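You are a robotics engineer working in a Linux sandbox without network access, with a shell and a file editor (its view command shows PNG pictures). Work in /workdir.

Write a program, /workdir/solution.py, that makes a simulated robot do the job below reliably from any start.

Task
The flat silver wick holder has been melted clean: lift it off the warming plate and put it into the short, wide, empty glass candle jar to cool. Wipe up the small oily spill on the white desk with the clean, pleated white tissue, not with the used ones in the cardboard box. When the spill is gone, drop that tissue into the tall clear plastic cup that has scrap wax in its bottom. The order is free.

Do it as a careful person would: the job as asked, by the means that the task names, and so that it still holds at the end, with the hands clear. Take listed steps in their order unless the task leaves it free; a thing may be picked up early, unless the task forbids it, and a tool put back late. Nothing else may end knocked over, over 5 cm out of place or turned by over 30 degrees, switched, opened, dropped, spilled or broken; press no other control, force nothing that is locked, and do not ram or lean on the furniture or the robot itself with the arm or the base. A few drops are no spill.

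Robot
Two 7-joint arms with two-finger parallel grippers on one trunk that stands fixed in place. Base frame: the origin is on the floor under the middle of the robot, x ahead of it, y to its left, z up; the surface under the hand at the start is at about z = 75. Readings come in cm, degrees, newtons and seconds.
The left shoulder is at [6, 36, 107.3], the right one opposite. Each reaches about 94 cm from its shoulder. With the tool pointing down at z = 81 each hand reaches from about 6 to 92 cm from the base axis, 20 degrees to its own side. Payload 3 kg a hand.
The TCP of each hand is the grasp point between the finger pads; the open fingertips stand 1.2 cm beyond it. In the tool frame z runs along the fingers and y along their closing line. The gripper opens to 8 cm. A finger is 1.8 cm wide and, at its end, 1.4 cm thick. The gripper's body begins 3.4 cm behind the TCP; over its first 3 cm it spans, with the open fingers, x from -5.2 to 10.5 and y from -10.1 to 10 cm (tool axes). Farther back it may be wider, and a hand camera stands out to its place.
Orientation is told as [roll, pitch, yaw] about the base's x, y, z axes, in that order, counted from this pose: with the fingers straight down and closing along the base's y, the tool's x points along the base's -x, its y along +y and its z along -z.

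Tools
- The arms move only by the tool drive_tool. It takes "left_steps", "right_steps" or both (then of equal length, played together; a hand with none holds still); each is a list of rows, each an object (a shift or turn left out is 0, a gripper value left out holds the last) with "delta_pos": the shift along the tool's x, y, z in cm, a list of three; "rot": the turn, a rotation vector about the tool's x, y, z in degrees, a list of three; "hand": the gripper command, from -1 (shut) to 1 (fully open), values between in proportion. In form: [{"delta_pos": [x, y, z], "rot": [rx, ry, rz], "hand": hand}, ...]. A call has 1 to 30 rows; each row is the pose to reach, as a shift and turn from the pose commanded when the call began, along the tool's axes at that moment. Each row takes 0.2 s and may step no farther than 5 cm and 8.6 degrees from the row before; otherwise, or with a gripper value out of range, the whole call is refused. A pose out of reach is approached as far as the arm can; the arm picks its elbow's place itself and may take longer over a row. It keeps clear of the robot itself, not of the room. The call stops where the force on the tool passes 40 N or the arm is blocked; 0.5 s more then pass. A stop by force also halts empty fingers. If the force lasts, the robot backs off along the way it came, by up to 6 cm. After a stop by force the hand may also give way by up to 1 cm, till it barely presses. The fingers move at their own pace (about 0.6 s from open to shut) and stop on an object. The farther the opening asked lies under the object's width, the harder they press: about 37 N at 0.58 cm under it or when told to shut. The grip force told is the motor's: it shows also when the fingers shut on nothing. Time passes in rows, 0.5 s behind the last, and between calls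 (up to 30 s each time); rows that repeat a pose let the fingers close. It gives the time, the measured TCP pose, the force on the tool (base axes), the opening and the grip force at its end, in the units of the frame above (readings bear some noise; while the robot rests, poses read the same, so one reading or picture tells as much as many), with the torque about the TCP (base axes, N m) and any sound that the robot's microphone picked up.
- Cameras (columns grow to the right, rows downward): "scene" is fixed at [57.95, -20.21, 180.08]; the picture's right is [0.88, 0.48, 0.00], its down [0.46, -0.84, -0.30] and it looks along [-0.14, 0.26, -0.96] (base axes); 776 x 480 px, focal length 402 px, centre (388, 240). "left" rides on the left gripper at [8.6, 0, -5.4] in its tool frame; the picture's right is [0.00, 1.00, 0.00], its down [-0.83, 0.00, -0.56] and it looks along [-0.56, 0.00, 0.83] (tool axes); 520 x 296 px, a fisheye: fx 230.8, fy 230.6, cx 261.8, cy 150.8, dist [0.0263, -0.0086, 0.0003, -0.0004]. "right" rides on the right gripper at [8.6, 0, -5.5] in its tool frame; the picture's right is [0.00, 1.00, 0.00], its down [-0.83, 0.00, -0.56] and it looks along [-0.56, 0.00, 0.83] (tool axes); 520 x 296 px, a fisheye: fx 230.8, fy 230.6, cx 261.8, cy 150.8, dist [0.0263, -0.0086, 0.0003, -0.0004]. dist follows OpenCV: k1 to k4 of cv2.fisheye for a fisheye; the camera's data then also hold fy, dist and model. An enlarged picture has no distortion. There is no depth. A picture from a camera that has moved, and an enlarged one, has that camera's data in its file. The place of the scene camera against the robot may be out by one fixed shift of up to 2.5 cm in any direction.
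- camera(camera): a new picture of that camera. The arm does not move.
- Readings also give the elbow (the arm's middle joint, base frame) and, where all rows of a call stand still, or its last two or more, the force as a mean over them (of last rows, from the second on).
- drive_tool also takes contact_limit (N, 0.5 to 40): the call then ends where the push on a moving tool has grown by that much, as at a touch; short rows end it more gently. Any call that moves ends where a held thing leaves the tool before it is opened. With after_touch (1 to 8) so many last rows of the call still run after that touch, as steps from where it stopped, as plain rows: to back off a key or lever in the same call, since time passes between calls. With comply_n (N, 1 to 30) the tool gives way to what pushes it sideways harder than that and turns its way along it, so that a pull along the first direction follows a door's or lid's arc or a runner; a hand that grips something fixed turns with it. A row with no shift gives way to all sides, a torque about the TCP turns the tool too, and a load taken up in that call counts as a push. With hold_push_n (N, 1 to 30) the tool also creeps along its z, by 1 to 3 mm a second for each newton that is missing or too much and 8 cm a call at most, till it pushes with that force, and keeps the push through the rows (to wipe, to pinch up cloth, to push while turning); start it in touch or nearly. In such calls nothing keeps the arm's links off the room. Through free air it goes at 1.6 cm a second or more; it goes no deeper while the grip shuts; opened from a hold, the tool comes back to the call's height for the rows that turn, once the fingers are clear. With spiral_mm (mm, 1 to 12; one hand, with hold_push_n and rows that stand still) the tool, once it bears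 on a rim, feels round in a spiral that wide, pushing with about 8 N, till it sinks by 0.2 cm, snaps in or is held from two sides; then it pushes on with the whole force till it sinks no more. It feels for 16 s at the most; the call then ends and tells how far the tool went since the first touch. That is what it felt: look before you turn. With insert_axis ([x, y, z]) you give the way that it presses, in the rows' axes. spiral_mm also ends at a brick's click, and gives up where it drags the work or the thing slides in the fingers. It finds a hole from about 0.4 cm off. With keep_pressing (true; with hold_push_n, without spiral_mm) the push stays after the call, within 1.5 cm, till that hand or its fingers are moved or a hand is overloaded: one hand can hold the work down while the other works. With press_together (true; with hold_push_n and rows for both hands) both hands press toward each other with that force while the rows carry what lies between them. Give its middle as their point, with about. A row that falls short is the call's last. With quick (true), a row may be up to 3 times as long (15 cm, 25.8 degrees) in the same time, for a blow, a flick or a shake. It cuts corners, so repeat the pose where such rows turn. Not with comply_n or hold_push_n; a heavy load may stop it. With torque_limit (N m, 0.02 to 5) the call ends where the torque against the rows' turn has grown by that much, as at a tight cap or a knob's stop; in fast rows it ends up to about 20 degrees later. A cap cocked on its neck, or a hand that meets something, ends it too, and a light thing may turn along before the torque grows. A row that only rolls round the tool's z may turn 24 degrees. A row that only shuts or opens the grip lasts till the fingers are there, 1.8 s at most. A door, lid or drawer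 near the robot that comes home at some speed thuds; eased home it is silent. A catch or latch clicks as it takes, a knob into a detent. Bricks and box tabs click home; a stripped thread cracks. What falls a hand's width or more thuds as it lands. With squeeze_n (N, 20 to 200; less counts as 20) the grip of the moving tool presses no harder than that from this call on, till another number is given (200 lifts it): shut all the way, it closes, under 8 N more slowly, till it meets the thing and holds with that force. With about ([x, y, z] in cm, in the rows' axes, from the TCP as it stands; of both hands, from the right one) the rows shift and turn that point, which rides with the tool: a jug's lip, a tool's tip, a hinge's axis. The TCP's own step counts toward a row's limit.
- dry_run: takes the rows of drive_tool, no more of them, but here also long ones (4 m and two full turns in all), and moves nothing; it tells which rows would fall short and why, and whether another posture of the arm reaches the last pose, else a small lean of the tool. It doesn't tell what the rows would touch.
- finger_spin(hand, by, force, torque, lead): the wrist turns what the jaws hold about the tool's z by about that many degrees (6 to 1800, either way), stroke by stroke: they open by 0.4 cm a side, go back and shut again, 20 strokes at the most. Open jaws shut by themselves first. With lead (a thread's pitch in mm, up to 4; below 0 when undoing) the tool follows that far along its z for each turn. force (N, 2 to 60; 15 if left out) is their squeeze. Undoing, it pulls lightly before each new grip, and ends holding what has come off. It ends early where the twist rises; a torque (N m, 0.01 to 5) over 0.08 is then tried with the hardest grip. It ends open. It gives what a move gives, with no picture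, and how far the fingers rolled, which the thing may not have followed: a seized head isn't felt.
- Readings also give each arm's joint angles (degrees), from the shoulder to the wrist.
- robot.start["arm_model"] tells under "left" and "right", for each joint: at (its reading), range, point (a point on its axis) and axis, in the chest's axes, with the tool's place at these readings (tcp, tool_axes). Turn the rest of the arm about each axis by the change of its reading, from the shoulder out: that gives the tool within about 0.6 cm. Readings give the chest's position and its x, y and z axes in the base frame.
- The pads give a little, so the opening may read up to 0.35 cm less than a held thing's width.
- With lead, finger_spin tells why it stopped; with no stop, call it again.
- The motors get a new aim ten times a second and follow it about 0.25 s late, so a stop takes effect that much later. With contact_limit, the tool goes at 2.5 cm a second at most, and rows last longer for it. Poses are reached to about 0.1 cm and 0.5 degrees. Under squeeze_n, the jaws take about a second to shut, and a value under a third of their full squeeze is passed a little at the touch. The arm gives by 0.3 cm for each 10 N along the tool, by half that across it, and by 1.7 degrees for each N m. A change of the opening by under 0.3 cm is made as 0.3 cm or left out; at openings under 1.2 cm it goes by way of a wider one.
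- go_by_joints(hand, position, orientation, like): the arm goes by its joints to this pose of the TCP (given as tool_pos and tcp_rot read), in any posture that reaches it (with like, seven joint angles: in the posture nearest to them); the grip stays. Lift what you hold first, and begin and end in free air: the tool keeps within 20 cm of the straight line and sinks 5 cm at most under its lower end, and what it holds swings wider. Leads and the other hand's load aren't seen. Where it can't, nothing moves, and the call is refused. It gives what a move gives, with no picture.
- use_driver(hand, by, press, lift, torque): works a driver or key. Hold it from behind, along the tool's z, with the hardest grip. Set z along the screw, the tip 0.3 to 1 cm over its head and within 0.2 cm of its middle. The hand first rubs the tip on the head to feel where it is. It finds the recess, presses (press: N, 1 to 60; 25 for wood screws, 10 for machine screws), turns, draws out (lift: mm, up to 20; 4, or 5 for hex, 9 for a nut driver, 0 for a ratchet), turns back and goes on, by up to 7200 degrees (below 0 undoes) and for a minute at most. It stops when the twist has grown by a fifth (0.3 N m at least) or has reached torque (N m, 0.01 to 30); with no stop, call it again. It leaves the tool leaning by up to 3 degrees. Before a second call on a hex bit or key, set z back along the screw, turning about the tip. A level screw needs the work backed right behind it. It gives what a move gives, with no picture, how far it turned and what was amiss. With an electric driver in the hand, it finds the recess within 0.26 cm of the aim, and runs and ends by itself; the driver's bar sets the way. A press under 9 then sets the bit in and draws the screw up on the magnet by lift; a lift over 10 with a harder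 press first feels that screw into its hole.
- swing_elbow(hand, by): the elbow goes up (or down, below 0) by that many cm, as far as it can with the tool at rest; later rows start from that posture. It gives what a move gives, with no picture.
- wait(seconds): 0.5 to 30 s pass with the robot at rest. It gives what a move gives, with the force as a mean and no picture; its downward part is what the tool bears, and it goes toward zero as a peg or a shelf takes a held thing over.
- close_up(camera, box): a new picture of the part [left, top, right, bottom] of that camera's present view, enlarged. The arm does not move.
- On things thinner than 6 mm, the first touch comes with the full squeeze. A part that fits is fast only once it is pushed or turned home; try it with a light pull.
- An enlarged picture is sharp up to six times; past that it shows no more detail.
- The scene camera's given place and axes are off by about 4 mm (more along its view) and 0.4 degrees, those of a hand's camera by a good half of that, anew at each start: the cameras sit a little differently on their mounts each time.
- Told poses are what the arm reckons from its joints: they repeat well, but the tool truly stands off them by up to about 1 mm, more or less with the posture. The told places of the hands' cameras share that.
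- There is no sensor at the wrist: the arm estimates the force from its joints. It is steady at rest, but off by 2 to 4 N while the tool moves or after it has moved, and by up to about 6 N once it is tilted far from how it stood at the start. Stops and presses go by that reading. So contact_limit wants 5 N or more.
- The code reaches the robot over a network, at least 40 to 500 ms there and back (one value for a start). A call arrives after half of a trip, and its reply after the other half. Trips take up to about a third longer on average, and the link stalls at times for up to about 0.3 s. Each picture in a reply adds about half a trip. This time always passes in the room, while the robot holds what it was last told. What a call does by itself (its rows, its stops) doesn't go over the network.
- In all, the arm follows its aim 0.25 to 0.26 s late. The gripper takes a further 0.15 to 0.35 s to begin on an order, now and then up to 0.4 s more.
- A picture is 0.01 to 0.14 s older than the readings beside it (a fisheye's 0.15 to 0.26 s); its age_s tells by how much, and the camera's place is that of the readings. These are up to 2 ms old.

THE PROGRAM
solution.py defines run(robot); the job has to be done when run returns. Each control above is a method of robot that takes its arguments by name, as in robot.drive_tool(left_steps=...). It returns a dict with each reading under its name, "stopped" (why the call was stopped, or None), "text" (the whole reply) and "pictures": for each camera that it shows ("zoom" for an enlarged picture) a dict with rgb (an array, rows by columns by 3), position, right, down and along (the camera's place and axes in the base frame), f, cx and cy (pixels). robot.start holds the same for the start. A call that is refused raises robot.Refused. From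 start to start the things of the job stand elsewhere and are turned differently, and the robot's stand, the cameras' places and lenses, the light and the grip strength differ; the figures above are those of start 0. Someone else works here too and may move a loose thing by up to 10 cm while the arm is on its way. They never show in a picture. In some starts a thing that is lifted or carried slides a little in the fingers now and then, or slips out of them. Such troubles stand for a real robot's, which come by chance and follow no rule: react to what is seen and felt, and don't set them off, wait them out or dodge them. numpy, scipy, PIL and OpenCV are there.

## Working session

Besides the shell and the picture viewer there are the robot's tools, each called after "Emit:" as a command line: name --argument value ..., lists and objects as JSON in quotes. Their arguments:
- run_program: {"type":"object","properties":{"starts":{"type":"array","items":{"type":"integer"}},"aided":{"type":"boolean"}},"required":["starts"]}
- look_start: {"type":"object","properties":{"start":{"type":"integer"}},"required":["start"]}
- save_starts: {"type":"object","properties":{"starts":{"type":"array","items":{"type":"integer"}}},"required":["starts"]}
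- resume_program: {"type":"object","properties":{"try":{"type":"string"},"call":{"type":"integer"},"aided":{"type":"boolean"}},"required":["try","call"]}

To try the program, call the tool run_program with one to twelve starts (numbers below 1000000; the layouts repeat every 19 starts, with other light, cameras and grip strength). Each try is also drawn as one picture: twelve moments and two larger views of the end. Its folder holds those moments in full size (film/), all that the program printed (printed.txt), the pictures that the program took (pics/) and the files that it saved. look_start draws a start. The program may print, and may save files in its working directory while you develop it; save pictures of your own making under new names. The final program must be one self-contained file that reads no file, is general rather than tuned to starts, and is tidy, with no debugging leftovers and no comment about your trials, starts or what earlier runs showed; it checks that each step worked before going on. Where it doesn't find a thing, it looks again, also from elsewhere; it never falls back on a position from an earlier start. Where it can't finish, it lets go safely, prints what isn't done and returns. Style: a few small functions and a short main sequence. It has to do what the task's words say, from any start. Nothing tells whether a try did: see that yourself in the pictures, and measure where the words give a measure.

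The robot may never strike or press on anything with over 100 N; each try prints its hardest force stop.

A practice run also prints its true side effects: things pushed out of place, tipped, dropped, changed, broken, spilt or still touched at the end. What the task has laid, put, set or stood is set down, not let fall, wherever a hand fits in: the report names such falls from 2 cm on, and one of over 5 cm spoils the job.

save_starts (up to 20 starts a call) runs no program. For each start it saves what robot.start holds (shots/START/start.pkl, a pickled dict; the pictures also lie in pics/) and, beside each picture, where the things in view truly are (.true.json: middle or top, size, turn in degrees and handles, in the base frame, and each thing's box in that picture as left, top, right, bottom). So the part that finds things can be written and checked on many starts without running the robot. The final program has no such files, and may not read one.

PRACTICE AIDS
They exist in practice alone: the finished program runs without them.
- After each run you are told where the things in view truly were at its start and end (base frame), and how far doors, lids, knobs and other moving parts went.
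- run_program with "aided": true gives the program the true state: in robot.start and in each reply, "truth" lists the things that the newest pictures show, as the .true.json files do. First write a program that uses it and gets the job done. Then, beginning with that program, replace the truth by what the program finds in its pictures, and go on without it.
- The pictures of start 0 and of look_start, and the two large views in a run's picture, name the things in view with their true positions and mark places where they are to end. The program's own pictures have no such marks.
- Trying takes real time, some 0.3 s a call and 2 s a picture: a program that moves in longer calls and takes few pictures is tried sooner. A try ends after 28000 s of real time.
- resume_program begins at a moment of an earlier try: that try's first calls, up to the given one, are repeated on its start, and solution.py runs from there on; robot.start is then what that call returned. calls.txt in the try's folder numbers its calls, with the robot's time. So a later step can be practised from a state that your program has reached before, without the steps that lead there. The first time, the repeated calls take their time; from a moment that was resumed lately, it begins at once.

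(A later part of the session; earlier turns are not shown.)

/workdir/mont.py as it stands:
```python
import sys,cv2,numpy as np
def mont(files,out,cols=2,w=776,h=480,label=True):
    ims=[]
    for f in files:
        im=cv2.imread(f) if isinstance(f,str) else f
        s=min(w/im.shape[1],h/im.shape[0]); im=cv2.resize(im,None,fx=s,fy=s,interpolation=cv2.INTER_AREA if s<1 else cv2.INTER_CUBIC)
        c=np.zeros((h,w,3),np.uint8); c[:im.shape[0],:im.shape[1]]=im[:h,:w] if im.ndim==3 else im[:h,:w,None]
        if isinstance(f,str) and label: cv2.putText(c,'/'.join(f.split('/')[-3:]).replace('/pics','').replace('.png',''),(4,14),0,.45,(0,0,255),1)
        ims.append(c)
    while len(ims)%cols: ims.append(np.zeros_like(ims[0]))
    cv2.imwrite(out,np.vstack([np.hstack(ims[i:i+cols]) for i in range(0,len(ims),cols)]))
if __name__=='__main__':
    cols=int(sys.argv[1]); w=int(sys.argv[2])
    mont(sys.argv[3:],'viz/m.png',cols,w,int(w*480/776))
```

```bash
cd /workdir && ls && wc -l main.py && sed -n 1,400p main.py
```

```text
__pycache__
data.py
dev.sh
devtail.py
e1.py
e2.py
e3.py
e4.py
e5.py
e6.py
ev.py
inj.py
inj.sh
kin.py
lg.sh
lib0.py
m2.py
main.py
main_v1.py
mk.sh
mont.py
p1.py
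pics
runs
shots
show.py
solution.py
start0
t1.py
t10.py
t11.py
t12.py
t13.py
t14.py
t15.py
t2.py
t3.py
t4.py
t5.py
t6.py
t7.py
t8.py
t9.py
v1.py
vis.py
viz
x1.py
x2.py
749 main.py
"""Puts the wick holder into the jar, wipes up the spill and drops the tissue into the cup.

Lengths are in cm and angles in degrees. A place in the plan view is a complex number, x + iy.
A pose of a hand is [x, y, z, yaw, pitch]; a pitch above 0 raises the side with the camera.
"""
from collections import namedtuple

import cv2
import numpy as np
from scipy import ndimage
from scipy.spatial.transform import Rotation

DESK, JAR_FLOOR, JAR_RIM, WAX, CUP_RIM, HOUSING, PLATE_TOP, FLAP = 75.0, 75.7, 83.8, 77.5, 90.0, 83.0, 86.2, 97.4
WORK_CENTRE, WORK_HALF = 62 + 5j, 48
ATTEMPTS = 10

Found = namedtuple("Found", "place angle score z", defaults=[DESK])


class Trouble(Exception):
    """A step has not worked."""


def unit(angle):
    return np.exp(1j * np.radians(angle))


def xyz(place, z):
    return np.stack(np.broadcast_arrays(np.real(place), np.imag(place), z), -1)


def rotation(yaw, pitch):
    return Rotation.from_euler("xyz", [0, pitch, yaw], degrees=True).as_matrix()


# ---------------------------------------------------------------- pictures

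def project(pic, points):
    """The pixels of a hand's fisheye picture on which points fall."""
    ray = points - pic["position"]
    x, y = ray @ pic["right"], ray @ pic["down"]
    r = np.hypot(x, y) + 1e-9
    angle = np.arctan2(r, ray @ pic["along"])
    scale = angle * np.polyval([*pic["dist"][::-1], 1], angle ** 2) / r
    return np.stack([pic["cx"] + pic["f"] * x * scale, pic["cy"] + pic["fy"] * y * scale], -1)


def prepare(pic, opening):
    """Adds to a picture its log colours, taken against the desk's white, and the part that is free of the hand."""
    row, column = np.indices(pic["rgb"].shape[:2])
    x, y = np.abs(column - pic["cx"]) / pic["f"], (row - pic["cy"]) / pic["f"]
    fingers = (y > 0.22) & (x > 0.047 * opening - 0.04) & (x < 0.06 * opening + y - 0.09)
    free = (np.hypot(x, y) < 1.08) & (y < 0.62 - 0.2 * x) & ~fingers
    pic = dict(pic, tone=np.log(pic["rgb"] + np.float32(12)), free=np.uint8(free))
    tone, seen = Grid(WORK_CENTRE, 35, 0.5).view(pic, DESK)
    shown = tone[seen] if seen.any() else pic["tone"][free]
    return dict(pic, tone=pic["tone"] - np.median(shown[shown.mean(-1) >= np.median(shown.mean(-1))], 0))


def without(pic, things):
    """The picture with the parts blanked that these sets of points cover."""
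    free = pic["free"].copy()
    for points in things:
        cv2.fillConvexPoly(free, cv2.convexHull(np.int32(project(pic, points))), 0)
    return dict(pic, free=free)


def relative(pic, origin, axes):
    """The picture with its camera told in another frame."""
    return dict(pic, position=(pic["position"] - origin) @ axes, **{k: pic[k] @ axes for k in ("right", "down", "along")})


class Grid:
    """A level square of cells onto which pictures are drawn."""

    def __init__(self, centre, half, cell):
        steps = np.arange(-round(half / cell), round(half / cell) + 1) * cell
        self.centre, self.cell, self.places = centre, cell, centre + steps[:, None] + 1j * steps

    def view(self, pic, z):
        """The picture's colours at height z, and the cells that it shows."""
        pixels = np.float32(project(pic, xyz(self.places, z)) - 0.5)
        seen = cv2.erode(cv2.remap(pic["free"], pixels, None, cv2.INTER_NEAREST), np.ones((5, 5), np.uint8))
        return cv2.remap(pic["tone"], pixels, None, cv2.INTER_LINEAR, borderMode=cv2.BORDER_REPLICATE), seen > 0

    def mean(self, pics, z, measure):
        """A measure of the colours at height z, averaged over the pictures; cells that few show count less."""
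        views = [self.view(pic, z) for pic in pics]
        return sum(measure(tone) * seen for tone, seen in views) / (sum(seen for _, seen in views) + 0.5)

    def blur(self, values, sigma):
        return cv2.GaussianBlur(np.float32(values), (0, 0), sigma / self.cell)

    def ring_mean(self, values, inner, outer):
        distance = np.abs(Grid(0, outer, self.cell).places)
        ring = (distance >= inner) & (distance <= outer)
        return cv2.filter2D(np.float32(values), -1, np.float32(ring / ring.sum()))

    def lookup(self, values, places):
        index = (places - self.places[0, 0]) / self.cell
        return ndimage.map_coordinates(values, [index.real, index.imag], order=1)

    def best(self, scores, within=np.inf):
        scores = np.where(np.abs(self.places - self.centre) <= within, scores, -1)
        return Found(self.places.flat[scores.argmax()], 0, scores.max())


def edges(tone, soft=0.01):
    """Edges as complex numbers: twice the angle of the normal, and a size that levels off at 1."""
    smooth = cv2.GaussianBlur(tone, (0, 0), 0.8)
    squared = (((cv2.Sobel(smooth, -1, 0, 1) + 1j * cv2.Sobel(smooth, -1, 1, 0)) / 8) ** 2).mean(-1)
    return squared / (np.abs(squared) + soft ** 2)


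# ---------------------------------------------------------------- things with a known outline

def outline(*lines):
    """Points along polylines, each with the edge that is to be seen there."""
    parts = []
    for line in lines:
        for a, b in zip(line[:-1], line[1:]):
            n = max(1, round(abs(b - a) / 0.1))
            parts.append([a + (b - a) * (np.arange(n) + 0.5) / n, np.full(n, -((b - a) / abs(b - a)) ** 2)])
    return np.hstack(parts)


def circle(radius, centre=0, corners=40):
    return centre + radius * unit(np.linspace(0, 360, corners + 1))


def rectangle(length, width):
    return (length * np.array([1, -1, -1, 1, 1]) + 1j * width * np.array([1, 1, -1, -1, 1])) / 2


def mirrored(*quarter):
    quarter = np.array(quarter)
    return quarter, -quarter, quarter.conj(), -quarter.conj()


# A shape is a list of (height, outline, weight); the holder's heights count from what it lies on.
JAR = [(JAR_RIM, outline(circle(3.9)), 2), (DESK + 0.2, outline(circle(3.7)), 1)]
CUP = [(CUP_RIM, outline(circle(4.15)), 2), (WAX, outline(circle(3.15)), 1)]
PLATE = [(PLATE_TOP, outline(rectangle(20.3, 10.8)), 2), (HOUSING, outline(rectangle(28.2, 15.8)), 1)]
BOX = [(FLAP, outline(rectangle(8.3, 22.6)), 2), (DESK, outline([4.2 - 11.4j, 4.2 + 11.4j]), 1)]
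HOLDER = [(0.8, outline(*mirrored(0.66j, 0.8 + 0.69j, 1.6 + 0.78j, 2.4 + 0.92j, 3.15 + 1.12j)), 3),
          (0.25, outline(*mirrored(3.15 + 1.12j, 4.15 + 1.45j, 5 + 1.45j, 5.17 + 0.75j, 5.25)), 3),
          (0.8, outline(*(circle(0.29, along, 9) for along in (-1.85, 0, 1.85))), 2)]


def agreement(field, line, angle, cell):
    """For each cell: how well a field of edges agrees with an outline that is turned by angle and laid there."""
    spots, normals = line[0] * unit(angle) / cell, line[1] * unit(2 * angle) / line.shape[1]
    reach = int(np.abs(spots).max()) + 2
    kernel = np.zeros((2 * reach + 1,) * 2, complex)
    for corner in (0, 1, 1j, 1 + 1j):
        cells = np.floor(spots.real) + 1j * np.floor(spots.imag) + corner
        share = (1 - np.abs((spots - cells).real)) * (1 - np.abs((spots - cells).imag))
        np.add.at(kernel, (reach + np.int32(cells.real), reach + np.int32(cells.imag)), normals * share)
    return sum(cv2.filter2D(np.float32(part(field)), -1, np.float32(part(kernel)), borderType=cv2.BORDER_CONSTANT)
               for part in (np.real, np.imag))


def match(shape, pics, near, within, cell, angles=(0,), base=0.0, soft=0.01, possible=np.isfinite):
    """Where, and how turned, a shape fits the pictures best, among the possible places within a distance of one."""
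    grid = Grid(near, within + max(np.abs(line[0]).max() for _, line, _ in shape) + 1, cell)
    total = sum(weight for _, _, weight in shape)
    parts = [(grid.mean(pics, base + z, lambda tone: edges(tone, soft)) * weight / total, line) for z, line, weight in shape]
    open_to_it = possible(grid.places)
    fits = (grid.best(open_to_it * sum(agreement(field, line, angle, cell) for field, line in parts), within)
            ._replace(angle=angle, z=base) for angle in angles)
    return max(fits, key=lambda found: found.score)


def find_jar(pic, near):
    return match(JAR, [pic], near, 12, 0.1)


def find_cup(pic, near):
    return match(CUP, [pic], near, 12, 0.1)


def find_holder(pics, near, within, room):
    """The holder as it lies on the plate or on the desk."""
    views = (pics, PLATE_TOP, room.on_plate), ([room.bare(pic) for pic in pics], DESK, room.on_desk)
    fits = (match(HOLDER, seen, near, within, 0.1 if within < 20 else 0.2, range(0, 180, 3), z, 0.015, possible)
            for seen, z, possible in views)
    return max(fits, key=lambda found: found.score)


def leaning_holder(pic, jar):
    """How well the picture shows the holder leaning in the jar, to whichever side."""
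    frames = (relative(pic, xyz(jar, JAR_FLOOR + 4), rotation(yaw, lean)) for yaw in range(0, 360, 12) for lean in (50, 60))
    return max(match(HOLDER, [seen], 0, 2, 0.1, soft=0.015).score for seen in frames)


# ---------------------------------------------------------------- things without one

def whitish(grid, tone):
    smooth = grid.blur(tone, 0.4)
    return (smooth.mean(-1) > -0.55) & (np.ptp(smooth, axis=-1) < 0.1)


def against_desk(grid, tone):
    """The colours taken against those of the bare desk around each cell."""
    desk = np.float32(whitish(grid, tone))[..., None] + 1e-4
    return tone - grid.blur(tone * desk, 8) / grid.blur(desk, 8)[..., None]


def paper(grid, tone, fresh):
    """How much each cell looks like the tissue: creased, and a little warmer than the desk or, once used, darker."""
    smooth = grid.blur(against_desk(grid, tone), 0.3)
    shade, warmth = smooth.mean(-1), smooth[..., 0] - smooth[..., 2]
    grey = grid.blur((shade > (-0.45 if fresh else -1.2)) & (np.ptp(smooth, axis=-1) < 0.17), 0.7) > 0.9
    tint = np.maximum(warmth / 0.02, 0 if fresh else -shade / 0.15 - 1)
    return grey * tint.clip(0, 1) * grid.blur(np.abs(edges(tone, 0.008)), 0.5)


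def find_tissue(pics, near, within, room, fresh=False):
    """The middle of the tissue, and the direction of its pleats."""
    grid, pics = Grid(near, within + 10, 0.25), [room.bare(pic) for pic in pics]
    likeness = grid.mean(pics, DESK + 0.5, lambda tone: paper(grid, tone, fresh)) * room.on_desk(grid.places)
    busy = grid.mean(pics, DESK + 0.5, lambda tone: np.abs(edges(tone, 0.03)))
    found = grid.best(grid.blur(grid.ring_mean(likeness, 0, 4.5) - 0.7 * grid.ring_mean(busy, 8, 10), 1), within)
    creases = grid.mean(pics, DESK + 0.5, edges)[np.abs(grid.places - found.place) < 4].sum()
    return found._replace(angle=np.degrees(np.angle(-creases)) / 2)


def oil(grid, tone):
    """How yellow-green each cell is."""
    red, green, blue = np.moveaxis(against_desk(grid, tone), -1, 0)
    return np.minimum(green - blue, 3 * (green - red) + 0.15)


def find_spill(pics, room):
    """A yellow-green patch with bare desk all round it."""
    grid, pics = Grid(WORK_CENTRE, WORK_HALF, 0.3), [room.bare(pic) for pic in pics]
    oily = grid.mean(pics, DESK, lambda tone: oil(grid, tone))
    tinted = grid.mean(pics, DESK, lambda tone: np.ptp(against_desk(grid, tone), axis=-1))
    return grid.best((grid.ring_mean(oily, 0, 1.2) - 2 * grid.ring_mean(tinted, 4, 6)) * room.on_desk(grid.places))


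def oily_cells(pic, near, room):
    """The places around a place that show oil."""
    grid = Grid(near, 8, 0.1)
    tone, seen = grid.view(room.bare(pic), DESK)
    distance, seen = np.abs(grid.places - near), seen & room.on_desk(grid.places)
    if seen[distance < 2].mean() < 0.9:
        raise Trouble("the place of the spill is hidden")
    amount = grid.blur(oil(grid, tone), 0.15)
    return grid.places[seen & (distance < 6) & (amount > np.median(amount[seen]) + 0.045)]


def cup_contents(pic, cup):
    """Seen from above: the shares of the wax and of the cup's rim that the used tissue covers."""
    grid = Grid(cup, 5, 0.1)
    distance = np.abs(grid.places - cup)
    wax, rim = (seen & (tone.mean(-1) < -0.4) & (np.ptp(tone, axis=-1) < 0.2)
                for tone, seen in (grid.view(pic, z) for z in (WAX, CUP_RIM)))
    return wax[distance < 3.1].mean(), rim[np.abs(distance - 4.3) < 0.6].mean()


# ---------------------------------------------------------------- the desk and what stands on it

def solid(found, plan, top):
    """Points on the walls and the top of an upright thing with this plan view."""
    rim = outline(plan)[0][::10]
    places = found.place + unit(found.angle) * np.r_[rim, rim * 0.7, rim * 0.35]
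    return np.vstack([xyz(places, z) for z in np.arange(top, DESK - 3, -4).clip(DESK)])


class Room:
    """What was last seen where."""

    def __init__(self, pics):
        self.plate = match(PLATE, pics, WORK_CENTRE, WORK_HALF, 0.4, range(0, 180, 3))
        self.box = match(BOX, pics, WORK_CENTRE, WORK_HALF, 0.4, range(-90, 90, 3))
        self.jar = match(JAR, pics, WORK_CENTRE, WORK_HALF, 0.25)
        self.cup = match(CUP, pics, WORK_CENTRE, WORK_HALF, 0.25)
        self.map_desk(pics)
        self.tissue = find_tissue(pics, WORK_CENTRE, WORK_HALF, self, fresh=True)
        self.spill = find_spill(pics, self)

    def map_desk(self, pics):
        """Finds how far within the white desk's border each place lies, and the dark things that lie there."""
        grid = self.grid = Grid(WORK_CENTRE, WORK_HALF + 15, 0.5)
        labels, _ = ndimage.label(grid.blur(grid.mean(pics, DESK, lambda tone: whitish(grid, tone)), 1) > 0.4)
        desk = labels == 1 + np.bincount(labels.ravel())[1:].argmax()
        widened = ndimage.binary_fill_holes(ndimage.distance_transform_edt(~desk, grid.cell) <= 5)
        self.inset = ndimage.distance_transform_edt(widened, grid.cell) - 5
        dark = grid.mean(pics, DESK + 3, lambda tone: tone.mean(-1) < -0.9) > 0.5
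        self.clutter = xyz(grid.places[dark & (self.inset > 3)][::3], DESK + 6.5)

    def on_desk(self, places):
        return self.grid.lookup(self.inset, places) > 1.5

    def solids(self):
        return dict(jar=solid(self.jar, circle(4.2), JAR_RIM), cup=solid(self.cup, circle(4.3), CUP_RIM),
                    plate=np.vstack([solid(self.plate, rectangle(21.5, 12), PLATE_TOP),
                                     solid(self.plate, rectangle(29.5, 18.5), HOUSING)]),
                    box=solid(self.box, np.r_[rectangle(26, 23) + 8.7], FLAP))

    def bare(self, pic):
        """The picture without the things that stand on the desk."""
        return without(pic, self.solids().values())

    def on_plate(self, places):
        local = (places - self.plate.place) / unit(self.plate.angle)
        return (np.abs(local.real) < 11) & (np.abs(local.imag) < 6)

    def update(self, pic):
        """Follows the jar and the cup where a picture shows them elsewhere, and tells whether it does."""
        moved = False
        for name, shape in (("jar", JAR), ("cup", CUP)):
            place = getattr(self, name).place
            seen = match(shape, [pic], place, 12, 0.2)
            if seen.score > 0.36 and abs(seen.place - place) > 1.5:
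                setattr(self, name, seen)
                moved = True
        return moved

    def clearance(self, hand, poses, ignore=None):
        """The least distance between the things and a hand that goes through these poses."""
        points = np.vstack([self.clutter] + [points for name, points in self.solids().items() if name != ignore])
        least = 10
        for pose in poses:
            local = (points[np.linalg.norm(points - pose[:3], axis=1) < 35] - pose[:3]) @ tool_axes(pose)
            low, high = hand.boxes(pose).transpose(1, 0, 2)[:, :, None]
            least = np.linalg.norm(np.maximum(low - local, local - high).clip(0), axis=-1).min(initial=least)
        return least


# ---------------------------------------------------------------- the hands

# Points and boxes (low corner, high corner) in the tool's frame.
CAMERA, CAMERA_LEAN = (8.6, 0, -5.4), 34
FINGERTIP, HELD_END = (0, 0, 1.2), (4.5, 0, 5.4)
HAND_BOXES = [((-2.6, -10.4, -15.5), (2.6, 10.4, -3.4)), ((-5.2, -4, -8), (0, 4, -4.3)),
              ((0, -3.5, -10.5), (11, 3.5, -4.5)), ((-5, -5, -28), (5, 5, -9))]
WRIST_BOX = np.array(((-8, -8, -28), (8, 8, -15)))
WRIST_BACK, WRIST_ASIDE, ARM_LENGTH = 20.7, 8.8, 71.3
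LOAD_BOXES = {None: [], "holder": [((1, -1.5, 2), (5, 1.5, 6))], "tissue": [((-3, -3, 0), (3, 3, 5))]}
STEEP, UPENDED = 38, -30  # the pitches at which the holder is taken, and stood in the jar
LEAST_WIDTH = {"holder": 0.8, "tissue": 0.06}


def tool_axes(pose):
    return rotation(pose[3], pose[4]) * [-1, 1, -1]


def pose_with(point, at, yaw, pitch):
    """The pose that brings a point of the tool to a point of the room."""
    pose = np.array([0, 0, 0, yaw, pitch], float)
    pose[:3] = at - tool_axes(pose) @ point
    return pose


def pose_to_see(target, distance, lean, yaw, above=0):
    """The pose whose camera sees a point at a lean from the vertical, by an angle above the picture's middle."""
    return pose_with(CAMERA, target + distance * rotation(yaw, -lean)[:, 2], yaw, CAMERA_LEAN - lean - above)


def raised(pose, by):
    return pose + [0, 0, by, 0, 0]


def along(corners, step, turn):
    """Poses from the first corner through the others, no farther apart than a step and a turn."""
    poses = []
    for a, b in zip(corners[:-1], corners[1:]):
        count = int(np.ceil(max(np.linalg.norm((b - a)[:3]) / step, np.linalg.norm((b - a)[3:]) / turn)))
        poses += [a + (b - a) * (k + 1) / count for k in range(count)]
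    return poses or [corners[-1]]


def holder_grasps(holder, pitch):
    """The poses that take the holder by its edges, a little off its middle, with the fingertips on the surface."""
    yaws = sorted((holder.angle + 180 * k for k in (-2, -1, 0)), key=lambda yaw: abs(yaw + 60))
    corner = np.add(FINGERTIP, (-0.9 * np.sign(pitch), 0, 0))
    return [pose_with(corner, xyz(holder.place + 1.6 * unit(yaw), holder.z), yaw, pitch) for yaw in yaws[:2]]


def strokes(cells, heading):
    """A path that begins beside the oily cells, crosses their middle and then covers them in lanes."""
    local = cells / unit(heading)
    ends = np.array([local.real.min() - 2, local.real.max() + 2])
    lanes = np.linspace(local.imag.min() - 0.5, local.imag.max() + 0.5, int(np.ptp(local.imag)) + 3)
    lanes = np.roll(lanes, -(len(lanes) // 2))
    path = [ends[::(-1) ** k] + 1j * lane for k, lane in enumerate(lanes)]
    return np.r_[path[0][0] - 3.5, np.ravel(path)] * unit(heading)


class Hand:
    def __init__(self, robot, side, sign, yaws):
        self.robot, self.side, self.yaws = robot, side, yaws
        self.shoulder, self.rest = np.array([6, 36 * sign, 107]), np.array([45, 48 * sign, 115, 0, 0])
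        self.pose, self.load, self.taken_at, self.lost_at = np.zeros(5), None, None, None
        self.note(robot.start)

    def note(self, reply):
        angles = reply[self.side + "_tcp_rot"]
```

```bash
cd /workdir && sed -n 400,900p main.py
```

```text
        angles = reply[self.side + "_tcp_rot"]
        yaw = self.pose[3] + (angles[2] - self.pose[3] + 180) % 360 - 180
        self.pose = np.r_[reply[self.side + "_tool_pos"], yaw, angles[1]]
        self.axes = Rotation.from_euler("xyz", angles, degrees=True).as_matrix() * [-1, 1, -1]
        self.width = reply[self.side + "_grip_width"]
        return reply

    def place(self):
        return complex(*self.pose[:2])

    def boxes(self, pose):
        """The hand, its load and the wrist, which stands out toward the shoulder."""
        toward = (self.shoulder - pose[:3]) @ tool_axes(pose) * [1, 1, 0]
        return np.array([*HAND_BOXES, *LOAD_BOXES[self.load], WRIST_BOX + 8 * toward / np.linalg.norm(toward)])

    def over(self, pose, z):
        """The pose lifted to a height at least, and drawn toward the shoulder where the arm would be too short."""
        pose = raised(pose, max(0, z - pose[2]))
        while True:
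            toward = self.shoulder - pose[:3]
            local = toward @ tool_axes(pose)
            if np.hypot(np.hypot(*local[:2]) - WRIST_ASIDE, local[2] + WRIST_BACK) < ARM_LENGTH:
                return pose
            pose[:2] += 0.2 * toward[:2] / np.hypot(*toward[:2])

    def yaws_from(self, liked, step=15):
        """The yaws that the wrist can take, beginning at the one liked best."""
        return sorted(range(self.yaws[0], self.yaws[1] + 1, step), key=lambda yaw: abs(yaw - liked))

    def steps(self, poses):
        turns = [Rotation.from_matrix(self.axes.T @ tool_axes(pose)).as_rotvec(degrees=True) for pose in poses]
        return {self.side + "_steps": [dict(delta_pos=((pose - self.pose)[:3] @ self.axes).tolist(), rot=turn.tolist())
                                       for pose, turn in zip(poses, turns)]}

    def reaches(self, corners):
        poses = along([self.pose, *corners], 30, 45)
        return len(poses) <= 30 and "every row is in reach" in self.robot.dry_run(**self.steps(poses))["text"]

    def drive(self, poses, level=False, **options):
        """Runs through the poses, or level with where it is, and tells why it stopped if it did."""
        for first in range(0, len(poses), 24):
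            part = [raised(pose, (self.pose[2] - pose[2]) * level) for pose in poses[first:first + 24]]
            stopped = self.note(self.robot.drive_tool(**self.steps(part), **options))["stopped"]
            if stopped and self.load:
                self.note(self.robot.wait(seconds=1))
            self.check_load()
            if stopped:
                return stopped
        return None

    def move(self, *corners, step=None):
        stopped = self.drive(along([self.pose, *corners], step or (3 if self.load else 4.5), 6 if self.load else 7))
        if stopped or np.linalg.norm((self.pose - corners[-1])[:3]) > 1.5:
            raise Trouble(f"the {self.side} hand did not get there ({stopped or 'out of reach'})")

    def rise(self, by):
        self.move(self.over(self.pose, self.pose[2] + by), step=1)

    def lower(self, pose, step):
        """Goes gently to a pose, and tells whether it touched something on the way."""
        return bool(self.drive(along([self.pose, pose], step, 2), contact_limit=6))

    def touch_down(self, pose, early):
        """Feels for the surface on which the hand or its load is to stand, up to a distance above a pose."""
        touched = self.lower(raised(pose, 1), 0.5) or self.lower(raised(pose, -1.2), 0.15)
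        if not touched or self.pose[2] > pose[2] + early:
            raise Trouble("the surface is not at the height expected")

    def grip(self, width, **options):
        self.note(self.robot.drive_tool(**{self.side + "_steps": [dict(hand=width / 4 - 1)]}, **options))

    def take(self, name, **options):
        self.grip(0, **options)
        self.load, self.taken_at = name, self.pose
        self.check_load()

    def release(self, width):
        self.load, self.lost_at = None, self.place()
        self.grip(width)

    def check_load(self):
        if self.load and self.width < LEAST_WIDTH[self.load]:
            name, self.load, self.lost_at = self.load, None, self.place()
            raise Trouble(f"the {name} is not in the fingers")

    def picture(self):
        self.note(self.robot.wait(seconds=0.5))
        self.check_load()
        return prepare(self.robot.camera(camera=self.side)["pictures"][self.side], self.width)


# ---------------------------------------------------------------- the job

class Job:
    def __init__(self, robot):
        self.robot, self.room, self.surveys = robot, None, 0
        self.left, self.right = Hand(robot, "left", 1, (-225, 60)), Hand(robot, "right", -1, (-60, 180))
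        self.oil, self.on_rim = None, False

    def survey(self):
        """Looks over the desk with both hands, each time from other places."""
        shift, yaw = [(0, 0), (4, 20), (-4, -20)][self.surveys % 3]
        self.surveys += 1
        pics = []
        for x, pitch in ((38, 20), (56, 20), (68, 15), (72, -15)):
            for hand, y in ((self.left, 22), (self.right, -20)):
                hand.move(hand.over(hand.pose, 108), np.array([x + shift, y, 110, yaw, pitch]))
                pics.append(hand.picture())
        self.room = Room(pics)
        for hand, find in ((self.left, find_holder), (self.right, find_tissue)):
            if hand.lost_at is not None:
                hand.lost_at = find(pics, hand.lost_at, 30, self.room).place

    def route(self, hand, goal):
        """The corners of a way up, across above everything, and down."""
        for height in range(99 if hand.load else 95, 125, 4):
            ends = [hand.over(pose, max(height, min(hand.pose[2], goal[2]))) for pose in (hand.pose, goal)]
            across = [hand.over(pose, 0) for pose in ends[:1] + along(ends, 18, 28)]
            if self.room.clearance(hand, along(across, 4, 15)) > 2.5:
                break
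        return [*across, goal]

    def travel(self, hand, goal):
        other = self.right if hand is self.left else self.left
        if goal is not hand.rest and np.linalg.norm(other.pose - other.rest) > 5:
            self.travel(other, other.rest)
        hand.move(*self.route(hand, goal))

    def choose(self, hand, ways, ignore=None, wanted=2.5):
        """Of several ways to do something, each a list of poses, the first that is clear of things and in reach."""
        def in_reach(poses):
            return hand.reaches(self.route(hand, poses[0]) + poses[1:])

        tight = []
        for poses in ways:
            gap = self.room.clearance(hand, along([hand.over(poses[0], poses[0][2] + 15), *poses], 3, 10), ignore)
            if gap >= wanted and in_reach(poses):
                return poses
            if 0.4 < gap < wanted:
                tight.append((gap, poses))
        for _, poses in sorted(tight, key=lambda way: -way[0]):
            if in_reach(poses):
                return poses
        raise Trouble(f"the {hand.side} hand has no clear way")

    def look(self, hand, target, distance, yaw, lean=0):
        """A picture of a point, past what the hand holds and from as near to the given side as it can get."""
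        ways = ([pose_to_see(target, distance + back, lean + more, turned, 0 if hand is self.left and not hand.load else 22)]
                for back, more in ((0, 0), (4, 20), (10, 35)) for turned in hand.yaws_from(yaw, 30))
        self.travel(hand, *self.choose(hand, ways))
        pic = hand.picture()
        self.room.update(pic)
        return pic

    def seek(self, hand, name, target, distance, find, enough):
        """Looks for a thing around a point, from one side after another. Returns it with the picture."""
        yaw = hand.pose[3]
        for turn, lean, back in ((0, 0, 0), (70, 10, 6), (-70, 10, 6)):
            pic = self.look(hand, target, distance + back, yaw + turn, lean)
            found = find(pic, complex(*target[:2]))
            if found.score > enough:
                return found, pic
        self.room = None
        raise Trouble(f"the {name} is not to be seen")

    def close_in(self, hand, name, place, pose, heights, find, enough, slack=1.5):
        """Comes down toward a pose in stages, and checks at each that the thing is still at its place.

        Returns the shift that the first of these close looks asks for.
        """
        def offset():
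            pic = hand.picture()
            seen = find(pic, place)
            if self.room.update(pic) or seen.score < enough or abs(seen.place - place) > slack:
                raise Trouble(f"the {name} is no longer where it was")
            return np.r_[xyz(seen.place - place, 0), 0, 0]

        self.travel(hand, hand.over(pose, pose[2] + heights[0]))
        shift = offset()
        for height in heights[1:]:
            if hand.lower(raised(pose + shift, height), 0.5):
                raise Trouble(f"the hand has met something above the {name}")
            offset()
        return shift

    # ------------------------------------------------------------ the wick holder

    def holder_in_jar(self):
        self.room.jar, pic = self.seek(self.left, "jar", xyz(self.room.jar.place, JAR_RIM), 22, find_jar, 0.3)
        return self.left.taken_at is not None and not self.left.load and leaning_holder(pic, self.room.jar.place) > 0.2

    def pick_holder(self):
        """Takes the holder by its edges, with the hand pitched so that it can later be stood upright."""
        hand, room = self.left, self.room
        near = room.plate.place if hand.lost_at is None else hand.lost_at

        def find(pic, place):
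            return find_holder([pic], place, 14, room)

        hand.grip(5)
        holder, _ = self.seek(hand, "wick holder", xyz(near, PLATE_TOP if room.on_plate(near) else DESK), 25, find, 0.28)
        hand.lost_at = None if holder.z == PLATE_TOP else holder.place
        pose, = self.choose(hand, ([grasp] for pitch in (STEEP, 24, 10, -10) for grasp in holder_grasps(holder, pitch)), wanted=1)
        pose = pose + self.close_in(hand, "wick holder", holder.place, pose, (8, 2.5), find, 0.2)
        hand.touch_down(pose, 0.7)
        hand.move(raised(hand.pose, 0.05))
        hand.take("holder", squeeze_n=25)
        hand.rise(4)

    def relay_holder(self):
        """Lays a holder that could not be taken steeply along the plate, where it can."""
        hand = self.left
        grasps = holder_grasps(self.room.plate._replace(z=PLATE_TOP), hand.taken_at[4])
        pose, = self.choose(hand, ([grasp] for grasp in grasps), "plate")
        self.travel(hand, raised(pose, 4))
        hand.touch_down(pose, 1.5)
        hand.release(5)
        hand.rise(4)

    def place_holder(self):
        """Leads the holder end first down the jar's middle, sets that end on the floor and lets it lean."""
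        hand = self.left
        if not hand.load:
            self.pick_holder()
        if hand.taken_at[4] < STEEP - 5:
            return self.relay_holder()
        jar = self.room.jar.place
        ways = ([pose_with(HELD_END, xyz(jar - out * unit(yaw), z), yaw, UPENDED) for out, z in ((0.3, JAR_RIM - 2), (1.8, JAR_FLOOR))]
                for yaw in hand.yaws_from(hand.pose[3]))
        entry, floor = self.choose(hand, ways, "jar")
        shift = self.close_in(hand, "jar", jar, entry, (6, 0), find_jar, 0.1)
        hand.touch_down(floor + shift, 4)
        hand.release(hand.width + 0.8)
        hand.move(hand.pose + np.r_[xyz(-unit(floor[3]), 7), 0, 0], step=1)

    # ------------------------------------------------------------ the spill

    def spill_gone(self):
        """Looks for oil where it was last seen; only two clean views count as clean."""
        hand, room = self.right, self.room
        near = room.spill.place if self.oil is None else self.oil.mean()
        for turn in (0, 80 if hand.pose[3] < 60 else -80):
            cells = oily_cells(self.look(hand, xyz(near, DESK), 28, hand.pose[3] + turn), near, room)
            if len(cells) > 3:
                self.oil = cells
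                return False
        if self.oil is None:
            self.room = None
            raise Trouble("the spill is not to be seen")
        return True

    def pick_tissue(self):
        """Pinches the tissue up by its middle, across the pleats where there is room for that."""
        hand, room = self.right, self.room
        near = room.tissue.place if hand.lost_at is None else hand.lost_at

        def find(pic, place):
            return find_tissue([pic], place, 13, room)

        hand.grip(6)
        tissue, _ = self.seek(hand, "tissue", xyz(near, DESK), 32, find, 0.18)
        hand.lost_at = tissue.place
        yaws = sorted(hand.yaws_from(0, 10), key=lambda yaw: abs((yaw - tissue.angle + 90) % 180 - 90))
        pose, = self.choose(hand, ([pose_with(FINGERTIP, xyz(tissue.place, DESK), yaw, 0)] for yaw in yaws), wanted=2)
        pose = pose + self.close_in(hand, "tissue", tissue.place, pose, (14, 6), find, 0.1, slack=3.5)
        hand.touch_down(pose, 1.2)
        hand.take("tissue")
        hand.rise(8)

    def wipe(self):
        """Sets the tissue down beside the oil and rubs over it, lane by lane."""
        hand = self.right
        if not hand.load:
            self.pick_tissue()
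        ways = ([pose_with(FINGERTIP, xyz(place, DESK), yaw, 0) for place in strokes(self.oil, yaw + side)]
                for yaw in hand.yaws_from(hand.pose[3], 20) for side in (180, 0, 90, -90))
        poses = self.choose(hand, ways)
        self.travel(hand, raised(poses[0], 6))
        hand.touch_down(poses[0], 1.5)
        stopped = hand.drive(along(poses, 1, 5), level=True, hold_push_n=5)
        hand.rise(8)
        if stopped:
            raise Trouble(f"the wiping was stopped ({stopped})")

    # ------------------------------------------------------------ the cup

    def tissue_in_cup(self):
        hand = self.right
        self.room.cup, pic = self.seek(hand, "cup", xyz(self.room.cup.place, CUP_RIM), 18, find_cup, 0.3)
        wax, rim = cup_contents(pic, self.room.cup.place)
        self.on_rim = wax > 0.05 and rim > 0.1
        return not hand.load and wax > 0.05 and not self.on_rim

    def drop_tissue(self):
        """Pushes the tissue into the cup's mouth, and opens only as wide as the cup allows on the way out."""
        hand = self.right
        if not hand.load and not self.on_rim:
            self.pick_tissue()
        cup = self.room.cup.place
        ways = ([pose_with(FINGERTIP, xyz(cup, CUP_RIM - depth - pitch / 20), yaw, pitch) for depth in (-8.5, 3.5)]
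                for pitch in (0, -10, -20) for yaw in hand.yaws_from(15))
        _, pose = self.choose(hand, ways, "cup")
        pose = pose + self.close_in(hand, "cup", cup, pose, (12, 5, 0), find_cup, 0.1)
        for height, width in ((1.1, 1.8), (2, 3.6), (4, 7)):
            hand.move(raised(pose, height), step=0.5)
            hand.release(width)
        hand.rise(8)
        hand.grip(0)
        if hand.width > LEAST_WIDTH["tissue"]:
            hand.load = "tissue"

    # ------------------------------------------------------------ the sequence

    def achieve(self, is_done, act):
        """Acts until a look shows that a part of the job is done, and tells whether it is."""
        for remaining in reversed(range(ATTEMPTS)):
            try:
                if self.room is None:
                    self.survey()
                if is_done():
                    return True
                if remaining:
                    act()
            except (Trouble, self.robot.Refused) as trouble:
                print("Looking again:", trouble)
        return False

    def hands_clear(self):
        return all(np.linalg.norm(hand.pose - hand.rest) < 5 for hand in (self.left, self.right))

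    def withdraw(self):
        """Lays back what a hand still holds, and takes both hands away."""
        for hand in (self.left, self.right):
            if hand.load:
                self.travel(hand, raised(hand.taken_at, 6))
                hand.lower(raised(hand.taken_at, -0.5), 0.3)
                hand.release(5)
            self.travel(hand, hand.rest)


def run(robot):
    job = Job(robot)
    cooled = job.achieve(job.holder_in_jar, job.place_holder)
    wiped = job.achieve(job.spill_gone, job.wipe)
    binned = wiped and job.achieve(job.tissue_in_cup, job.drop_tissue)
    clear = job.achieve(job.hands_clear, job.withdraw)
    for done, what in ((cooled, "the wick holder is not in the jar"), (wiped, "the spill is not wiped up"),
                       (binned, "the tissue is not in the cup"), (clear, "the hands are not clear")):
        if not done:
            print("Not done:", what)
```

```bash
cd /workdir && ls runs | tail -12 && cat devtail.py && cat lg.sh && cat show.py && cat ev.py
```

```text
017_start3
017_start7
017_start9
018_start42
021_start1003
021_start1008
021_start1013
021_start1019
021_start1026
021_start1030
021_start11
021_start12


# ================= dev logging only
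import pickle as _pk, sys as _sys, time as _time
_LOG = []; _T = {}; _NAMES = dict(holder='waxy wick holder', jar='empty candle jar', cup='plastic cup', tissue='tissue', plate='warming plate', box='front box flap')
_F = open('log.txt', 'w')
def _say(*a):
    print(*a, file=_F, flush=True)
def _chain():
    f = _sys._getframe(2); out = []
    while f:
        if f.f_code.co_name in Job.__dict__ and f.f_code.co_name not in ('attempt', '__init__'): out.append(f.f_code.co_name)
        f = f.f_back
    return '/'.join(out[::-1])
class _Spy:
    def __init__(s, r): s._r = r; s.start = r.start; s.Refused = r.Refused; s.n = 0; s.see(r.start)
    def see(s, rep):
        for t in rep.get('truth') or []:
            o = _T.get(t['name'])
            if o and t['name'] in _NAMES.values() and np.linalg.norm(np.subtract(o['centre'], t['centre'])) > .4: _say('      moved', t['name'], o['centre'], '->', t['centre'], t.get('yaw'), t.get('tilt'))
            _T[t['name']] = t
    def __getattr__(s, name):
        def call(**kw):
            rep = getattr(s._r, name)(**kw); s.n += 1; ch = _chain(); s.see(rep)
            if 'left_tool_pos' in rep: s.last = rep
            if name == 'drive_tool':
                h = 'left' if 'left_steps' in kw else 'right'
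                _say(s.n, f"{rep['time']:.0f}s", ch, h, len(kw[h + '_steps']), {k: v for k, v in kw.items() if 'steps' not in k} or '', rep[h + '_tool_pos'], np.round(rep[h + '_tcp_rot']).astype(int), 'w', rep[h + '_grip_width'], rep[h + '_grasp_force'], 'F', np.round(rep[h + '_wrist_force']).astype(int), (rep['stopped'] or '')[:150], [l for l in rep['text'].split('\n') if 'sound' in l or 'thud' in l] or '')
            if name == 'dry_run' and 'every row is in reach' not in rep['text']: _say(s.n, ch, 'dry:', rep['text'][:130].replace('\n', ' '))
            if name == 'camera':
                h = kw['camera']; _say(s.n, 'picture', len(_LOG), ch)
                _LOG.append(dict(n=s.n, chain=ch, side=h, pic=rep['pictures'][h], truth=dict(_T), now=[t['name'] for t in rep.get('truth') or []], pos=s.last[h + '_tool_pos'], rot=s.last[h + '_tcp_rot'], width=s.last[h + '_grip_width']))
            return rep
        return call
def _fmt(v):
    if isinstance(v, Found): return f'({v.place.real:.1f},{v.place.imag:.1f}) a{v.angle:.0f} s{v.score:.2f} z{v.z}'
    if isinstance(v, np.ndarray) and v.dtype == complex: return f'{len(v)} cells' + (f' at {v.mean():.1f}' if len(v) else '')
    if isinstance(v, tuple): return ' '.join(str(np.round(x, 2)) for x in v)
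    return str(v)
def _err(v, key):
    t = _T.get(_NAMES.get(key))
    return f"err {abs(v.place - complex(*t['centre'][:2])):.1f}" if t and isinstance(v, Found) else ''
def _wrap(name, key=None, owner=None):
    fn = getattr(owner, name) if owner else globals().get(name)
    if fn is None: return
    def w(*a, **k):
        v = fn(*a, **k); kk = key
        if name == 'match': kk = 'jar' if a[0] is JAR else 'cup' if a[0] is CUP else 'plate' if a[0] is PLATE else 'box' if a[0] is BOX else None
        if name != 'match' or kk: _say('   ', name, kk or '', _fmt(v), _err(v, kk))
        return v
    setattr(owner, name, w) if owner else globals().__setitem__(name, w)
for _a in (('match',), ('find_holder', 'holder'), ('find_tissue', 'tissue'), ('find_spill',), ('oily_cells',), ('cup_contents',), ('leaning_holder',)):
    _wrap(*_a)
_run = run
_print = print
def print(*a, **k):
    _print(*a, **k)
    if 'file' not in k: _print('!!!', *a, file=_F, flush=True)
def run(robot):
    try: _run(_Spy(robot))
    finally: _pk.dump(_LOG, open('log.pkl', 'wb'))
#!/bin/sh
grep -v survey $1/log.txt | grep -Ev 'match (jar|cup) .* s0\.0' | sed 's/cool_holder\///; s/wipe_spill\///; s/bin_tissue\///; s/stopped in row \([0-9]*\).*the force on the tool changed.*/TOUCH\1/; s/{.contact_limit.: 6}/CL/; s/ None None//; s/ z0.0//; s/hand would fall short//;s/  */ /g' | cut -c1-${W:-150}
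import sys,pickle,cv2,numpy as np
from mont import mont
L=pickle.load(open(sys.argv[1]+'/log.pkl','rb')); ims=[]
for k in eval('np.r_['+sys.argv[2]+']'):
    e=L[k]; im=e['pic']['rgb'][...,::-1].copy(); cv2.putText(im,f"{k} {e['chain'][-40:]}",(4,14),0,.5,(0,0,255),1); ims.append(im)
mont(ims,'viz/m.png',3,520,296)
"""offline check of the finders on logged pictures"""
import pickle,glob,numpy as np,cv2,sys,time
from multiprocessing import Pool
from main import *
cv2.setNumThreads(1)
def tr(T,n):
    t=T.get(n); return complex(*t['centre'][:2]) if t else np.nan
def one(f):
    L=pickle.load(open(f,'rb')); out=[]; room=None; k=0
    while k<len(L):
        e=L[k]; T=e['truth']
        if 'survey' in e['chain']:
            t0=time.time(); pics=[prepare(x['pic'],x['width']) for x in L[k:k+8]]; k+=8; T=L[k-1]['truth']
            if len(out)>1 and not ALL: continue
            room=Room(pics)
            o=' '.join(f"{n[:3]} {getattr(room,n).score:.2f}/{abs(getattr(room,n).place-tr(T,m)):.1f}" for n,m in (('plate','warming plate'),('box','front box flap'),('jar','empty candle jar'),('cup','plastic cup'),('tissue','tissue')))
            t=room.tissue.place; r2=find_tissue([without(p,[xyz(circle(9,t),75)]) for p in pics],WORK_CENTRE,WORK_HALF,room,True); o+=f" 2nd {r2.score:.2f}"
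            out.append(f"\n{f[5:-8]} {o} spill {room.spill.score:.2f} {room.spill.place-room.plate.place:.0f} |"); continue
        k+=1
        if 'pick_tissue' in e['chain'] and T.get('tissue') and T['tissue']['centre'][2]<77:
            r=find_tissue([prepare(e['pic'],e['width'])],tr(T,'tissue')+2,13,room); out.append(f"T{r.score:.2f}/{abs(r.place-tr(T,'tissue')):.1f}/{r.angle:.0f}")
        if 'spill_gone' in e['chain']:
            if not any(x.startswith('O') for x in out): near=room.spill.place
            try: c=oily_cells(prepare(e['pic'],e['width']),near,room); out.append(f"O{len(c)}")
            except Trouble: out.append('Ohid')
    return ' '.join(out)
ALL=len(sys.argv)>2
if __name__=='__main__':
    fs=sum((sorted(glob.glob(f'runs/{p}/log.pkl')) for p in sys.argv[1].split(',')),[])
    with Pool(2) as p:
        for o in p.imap(one,fs): print(o,end='',flush=True)
```

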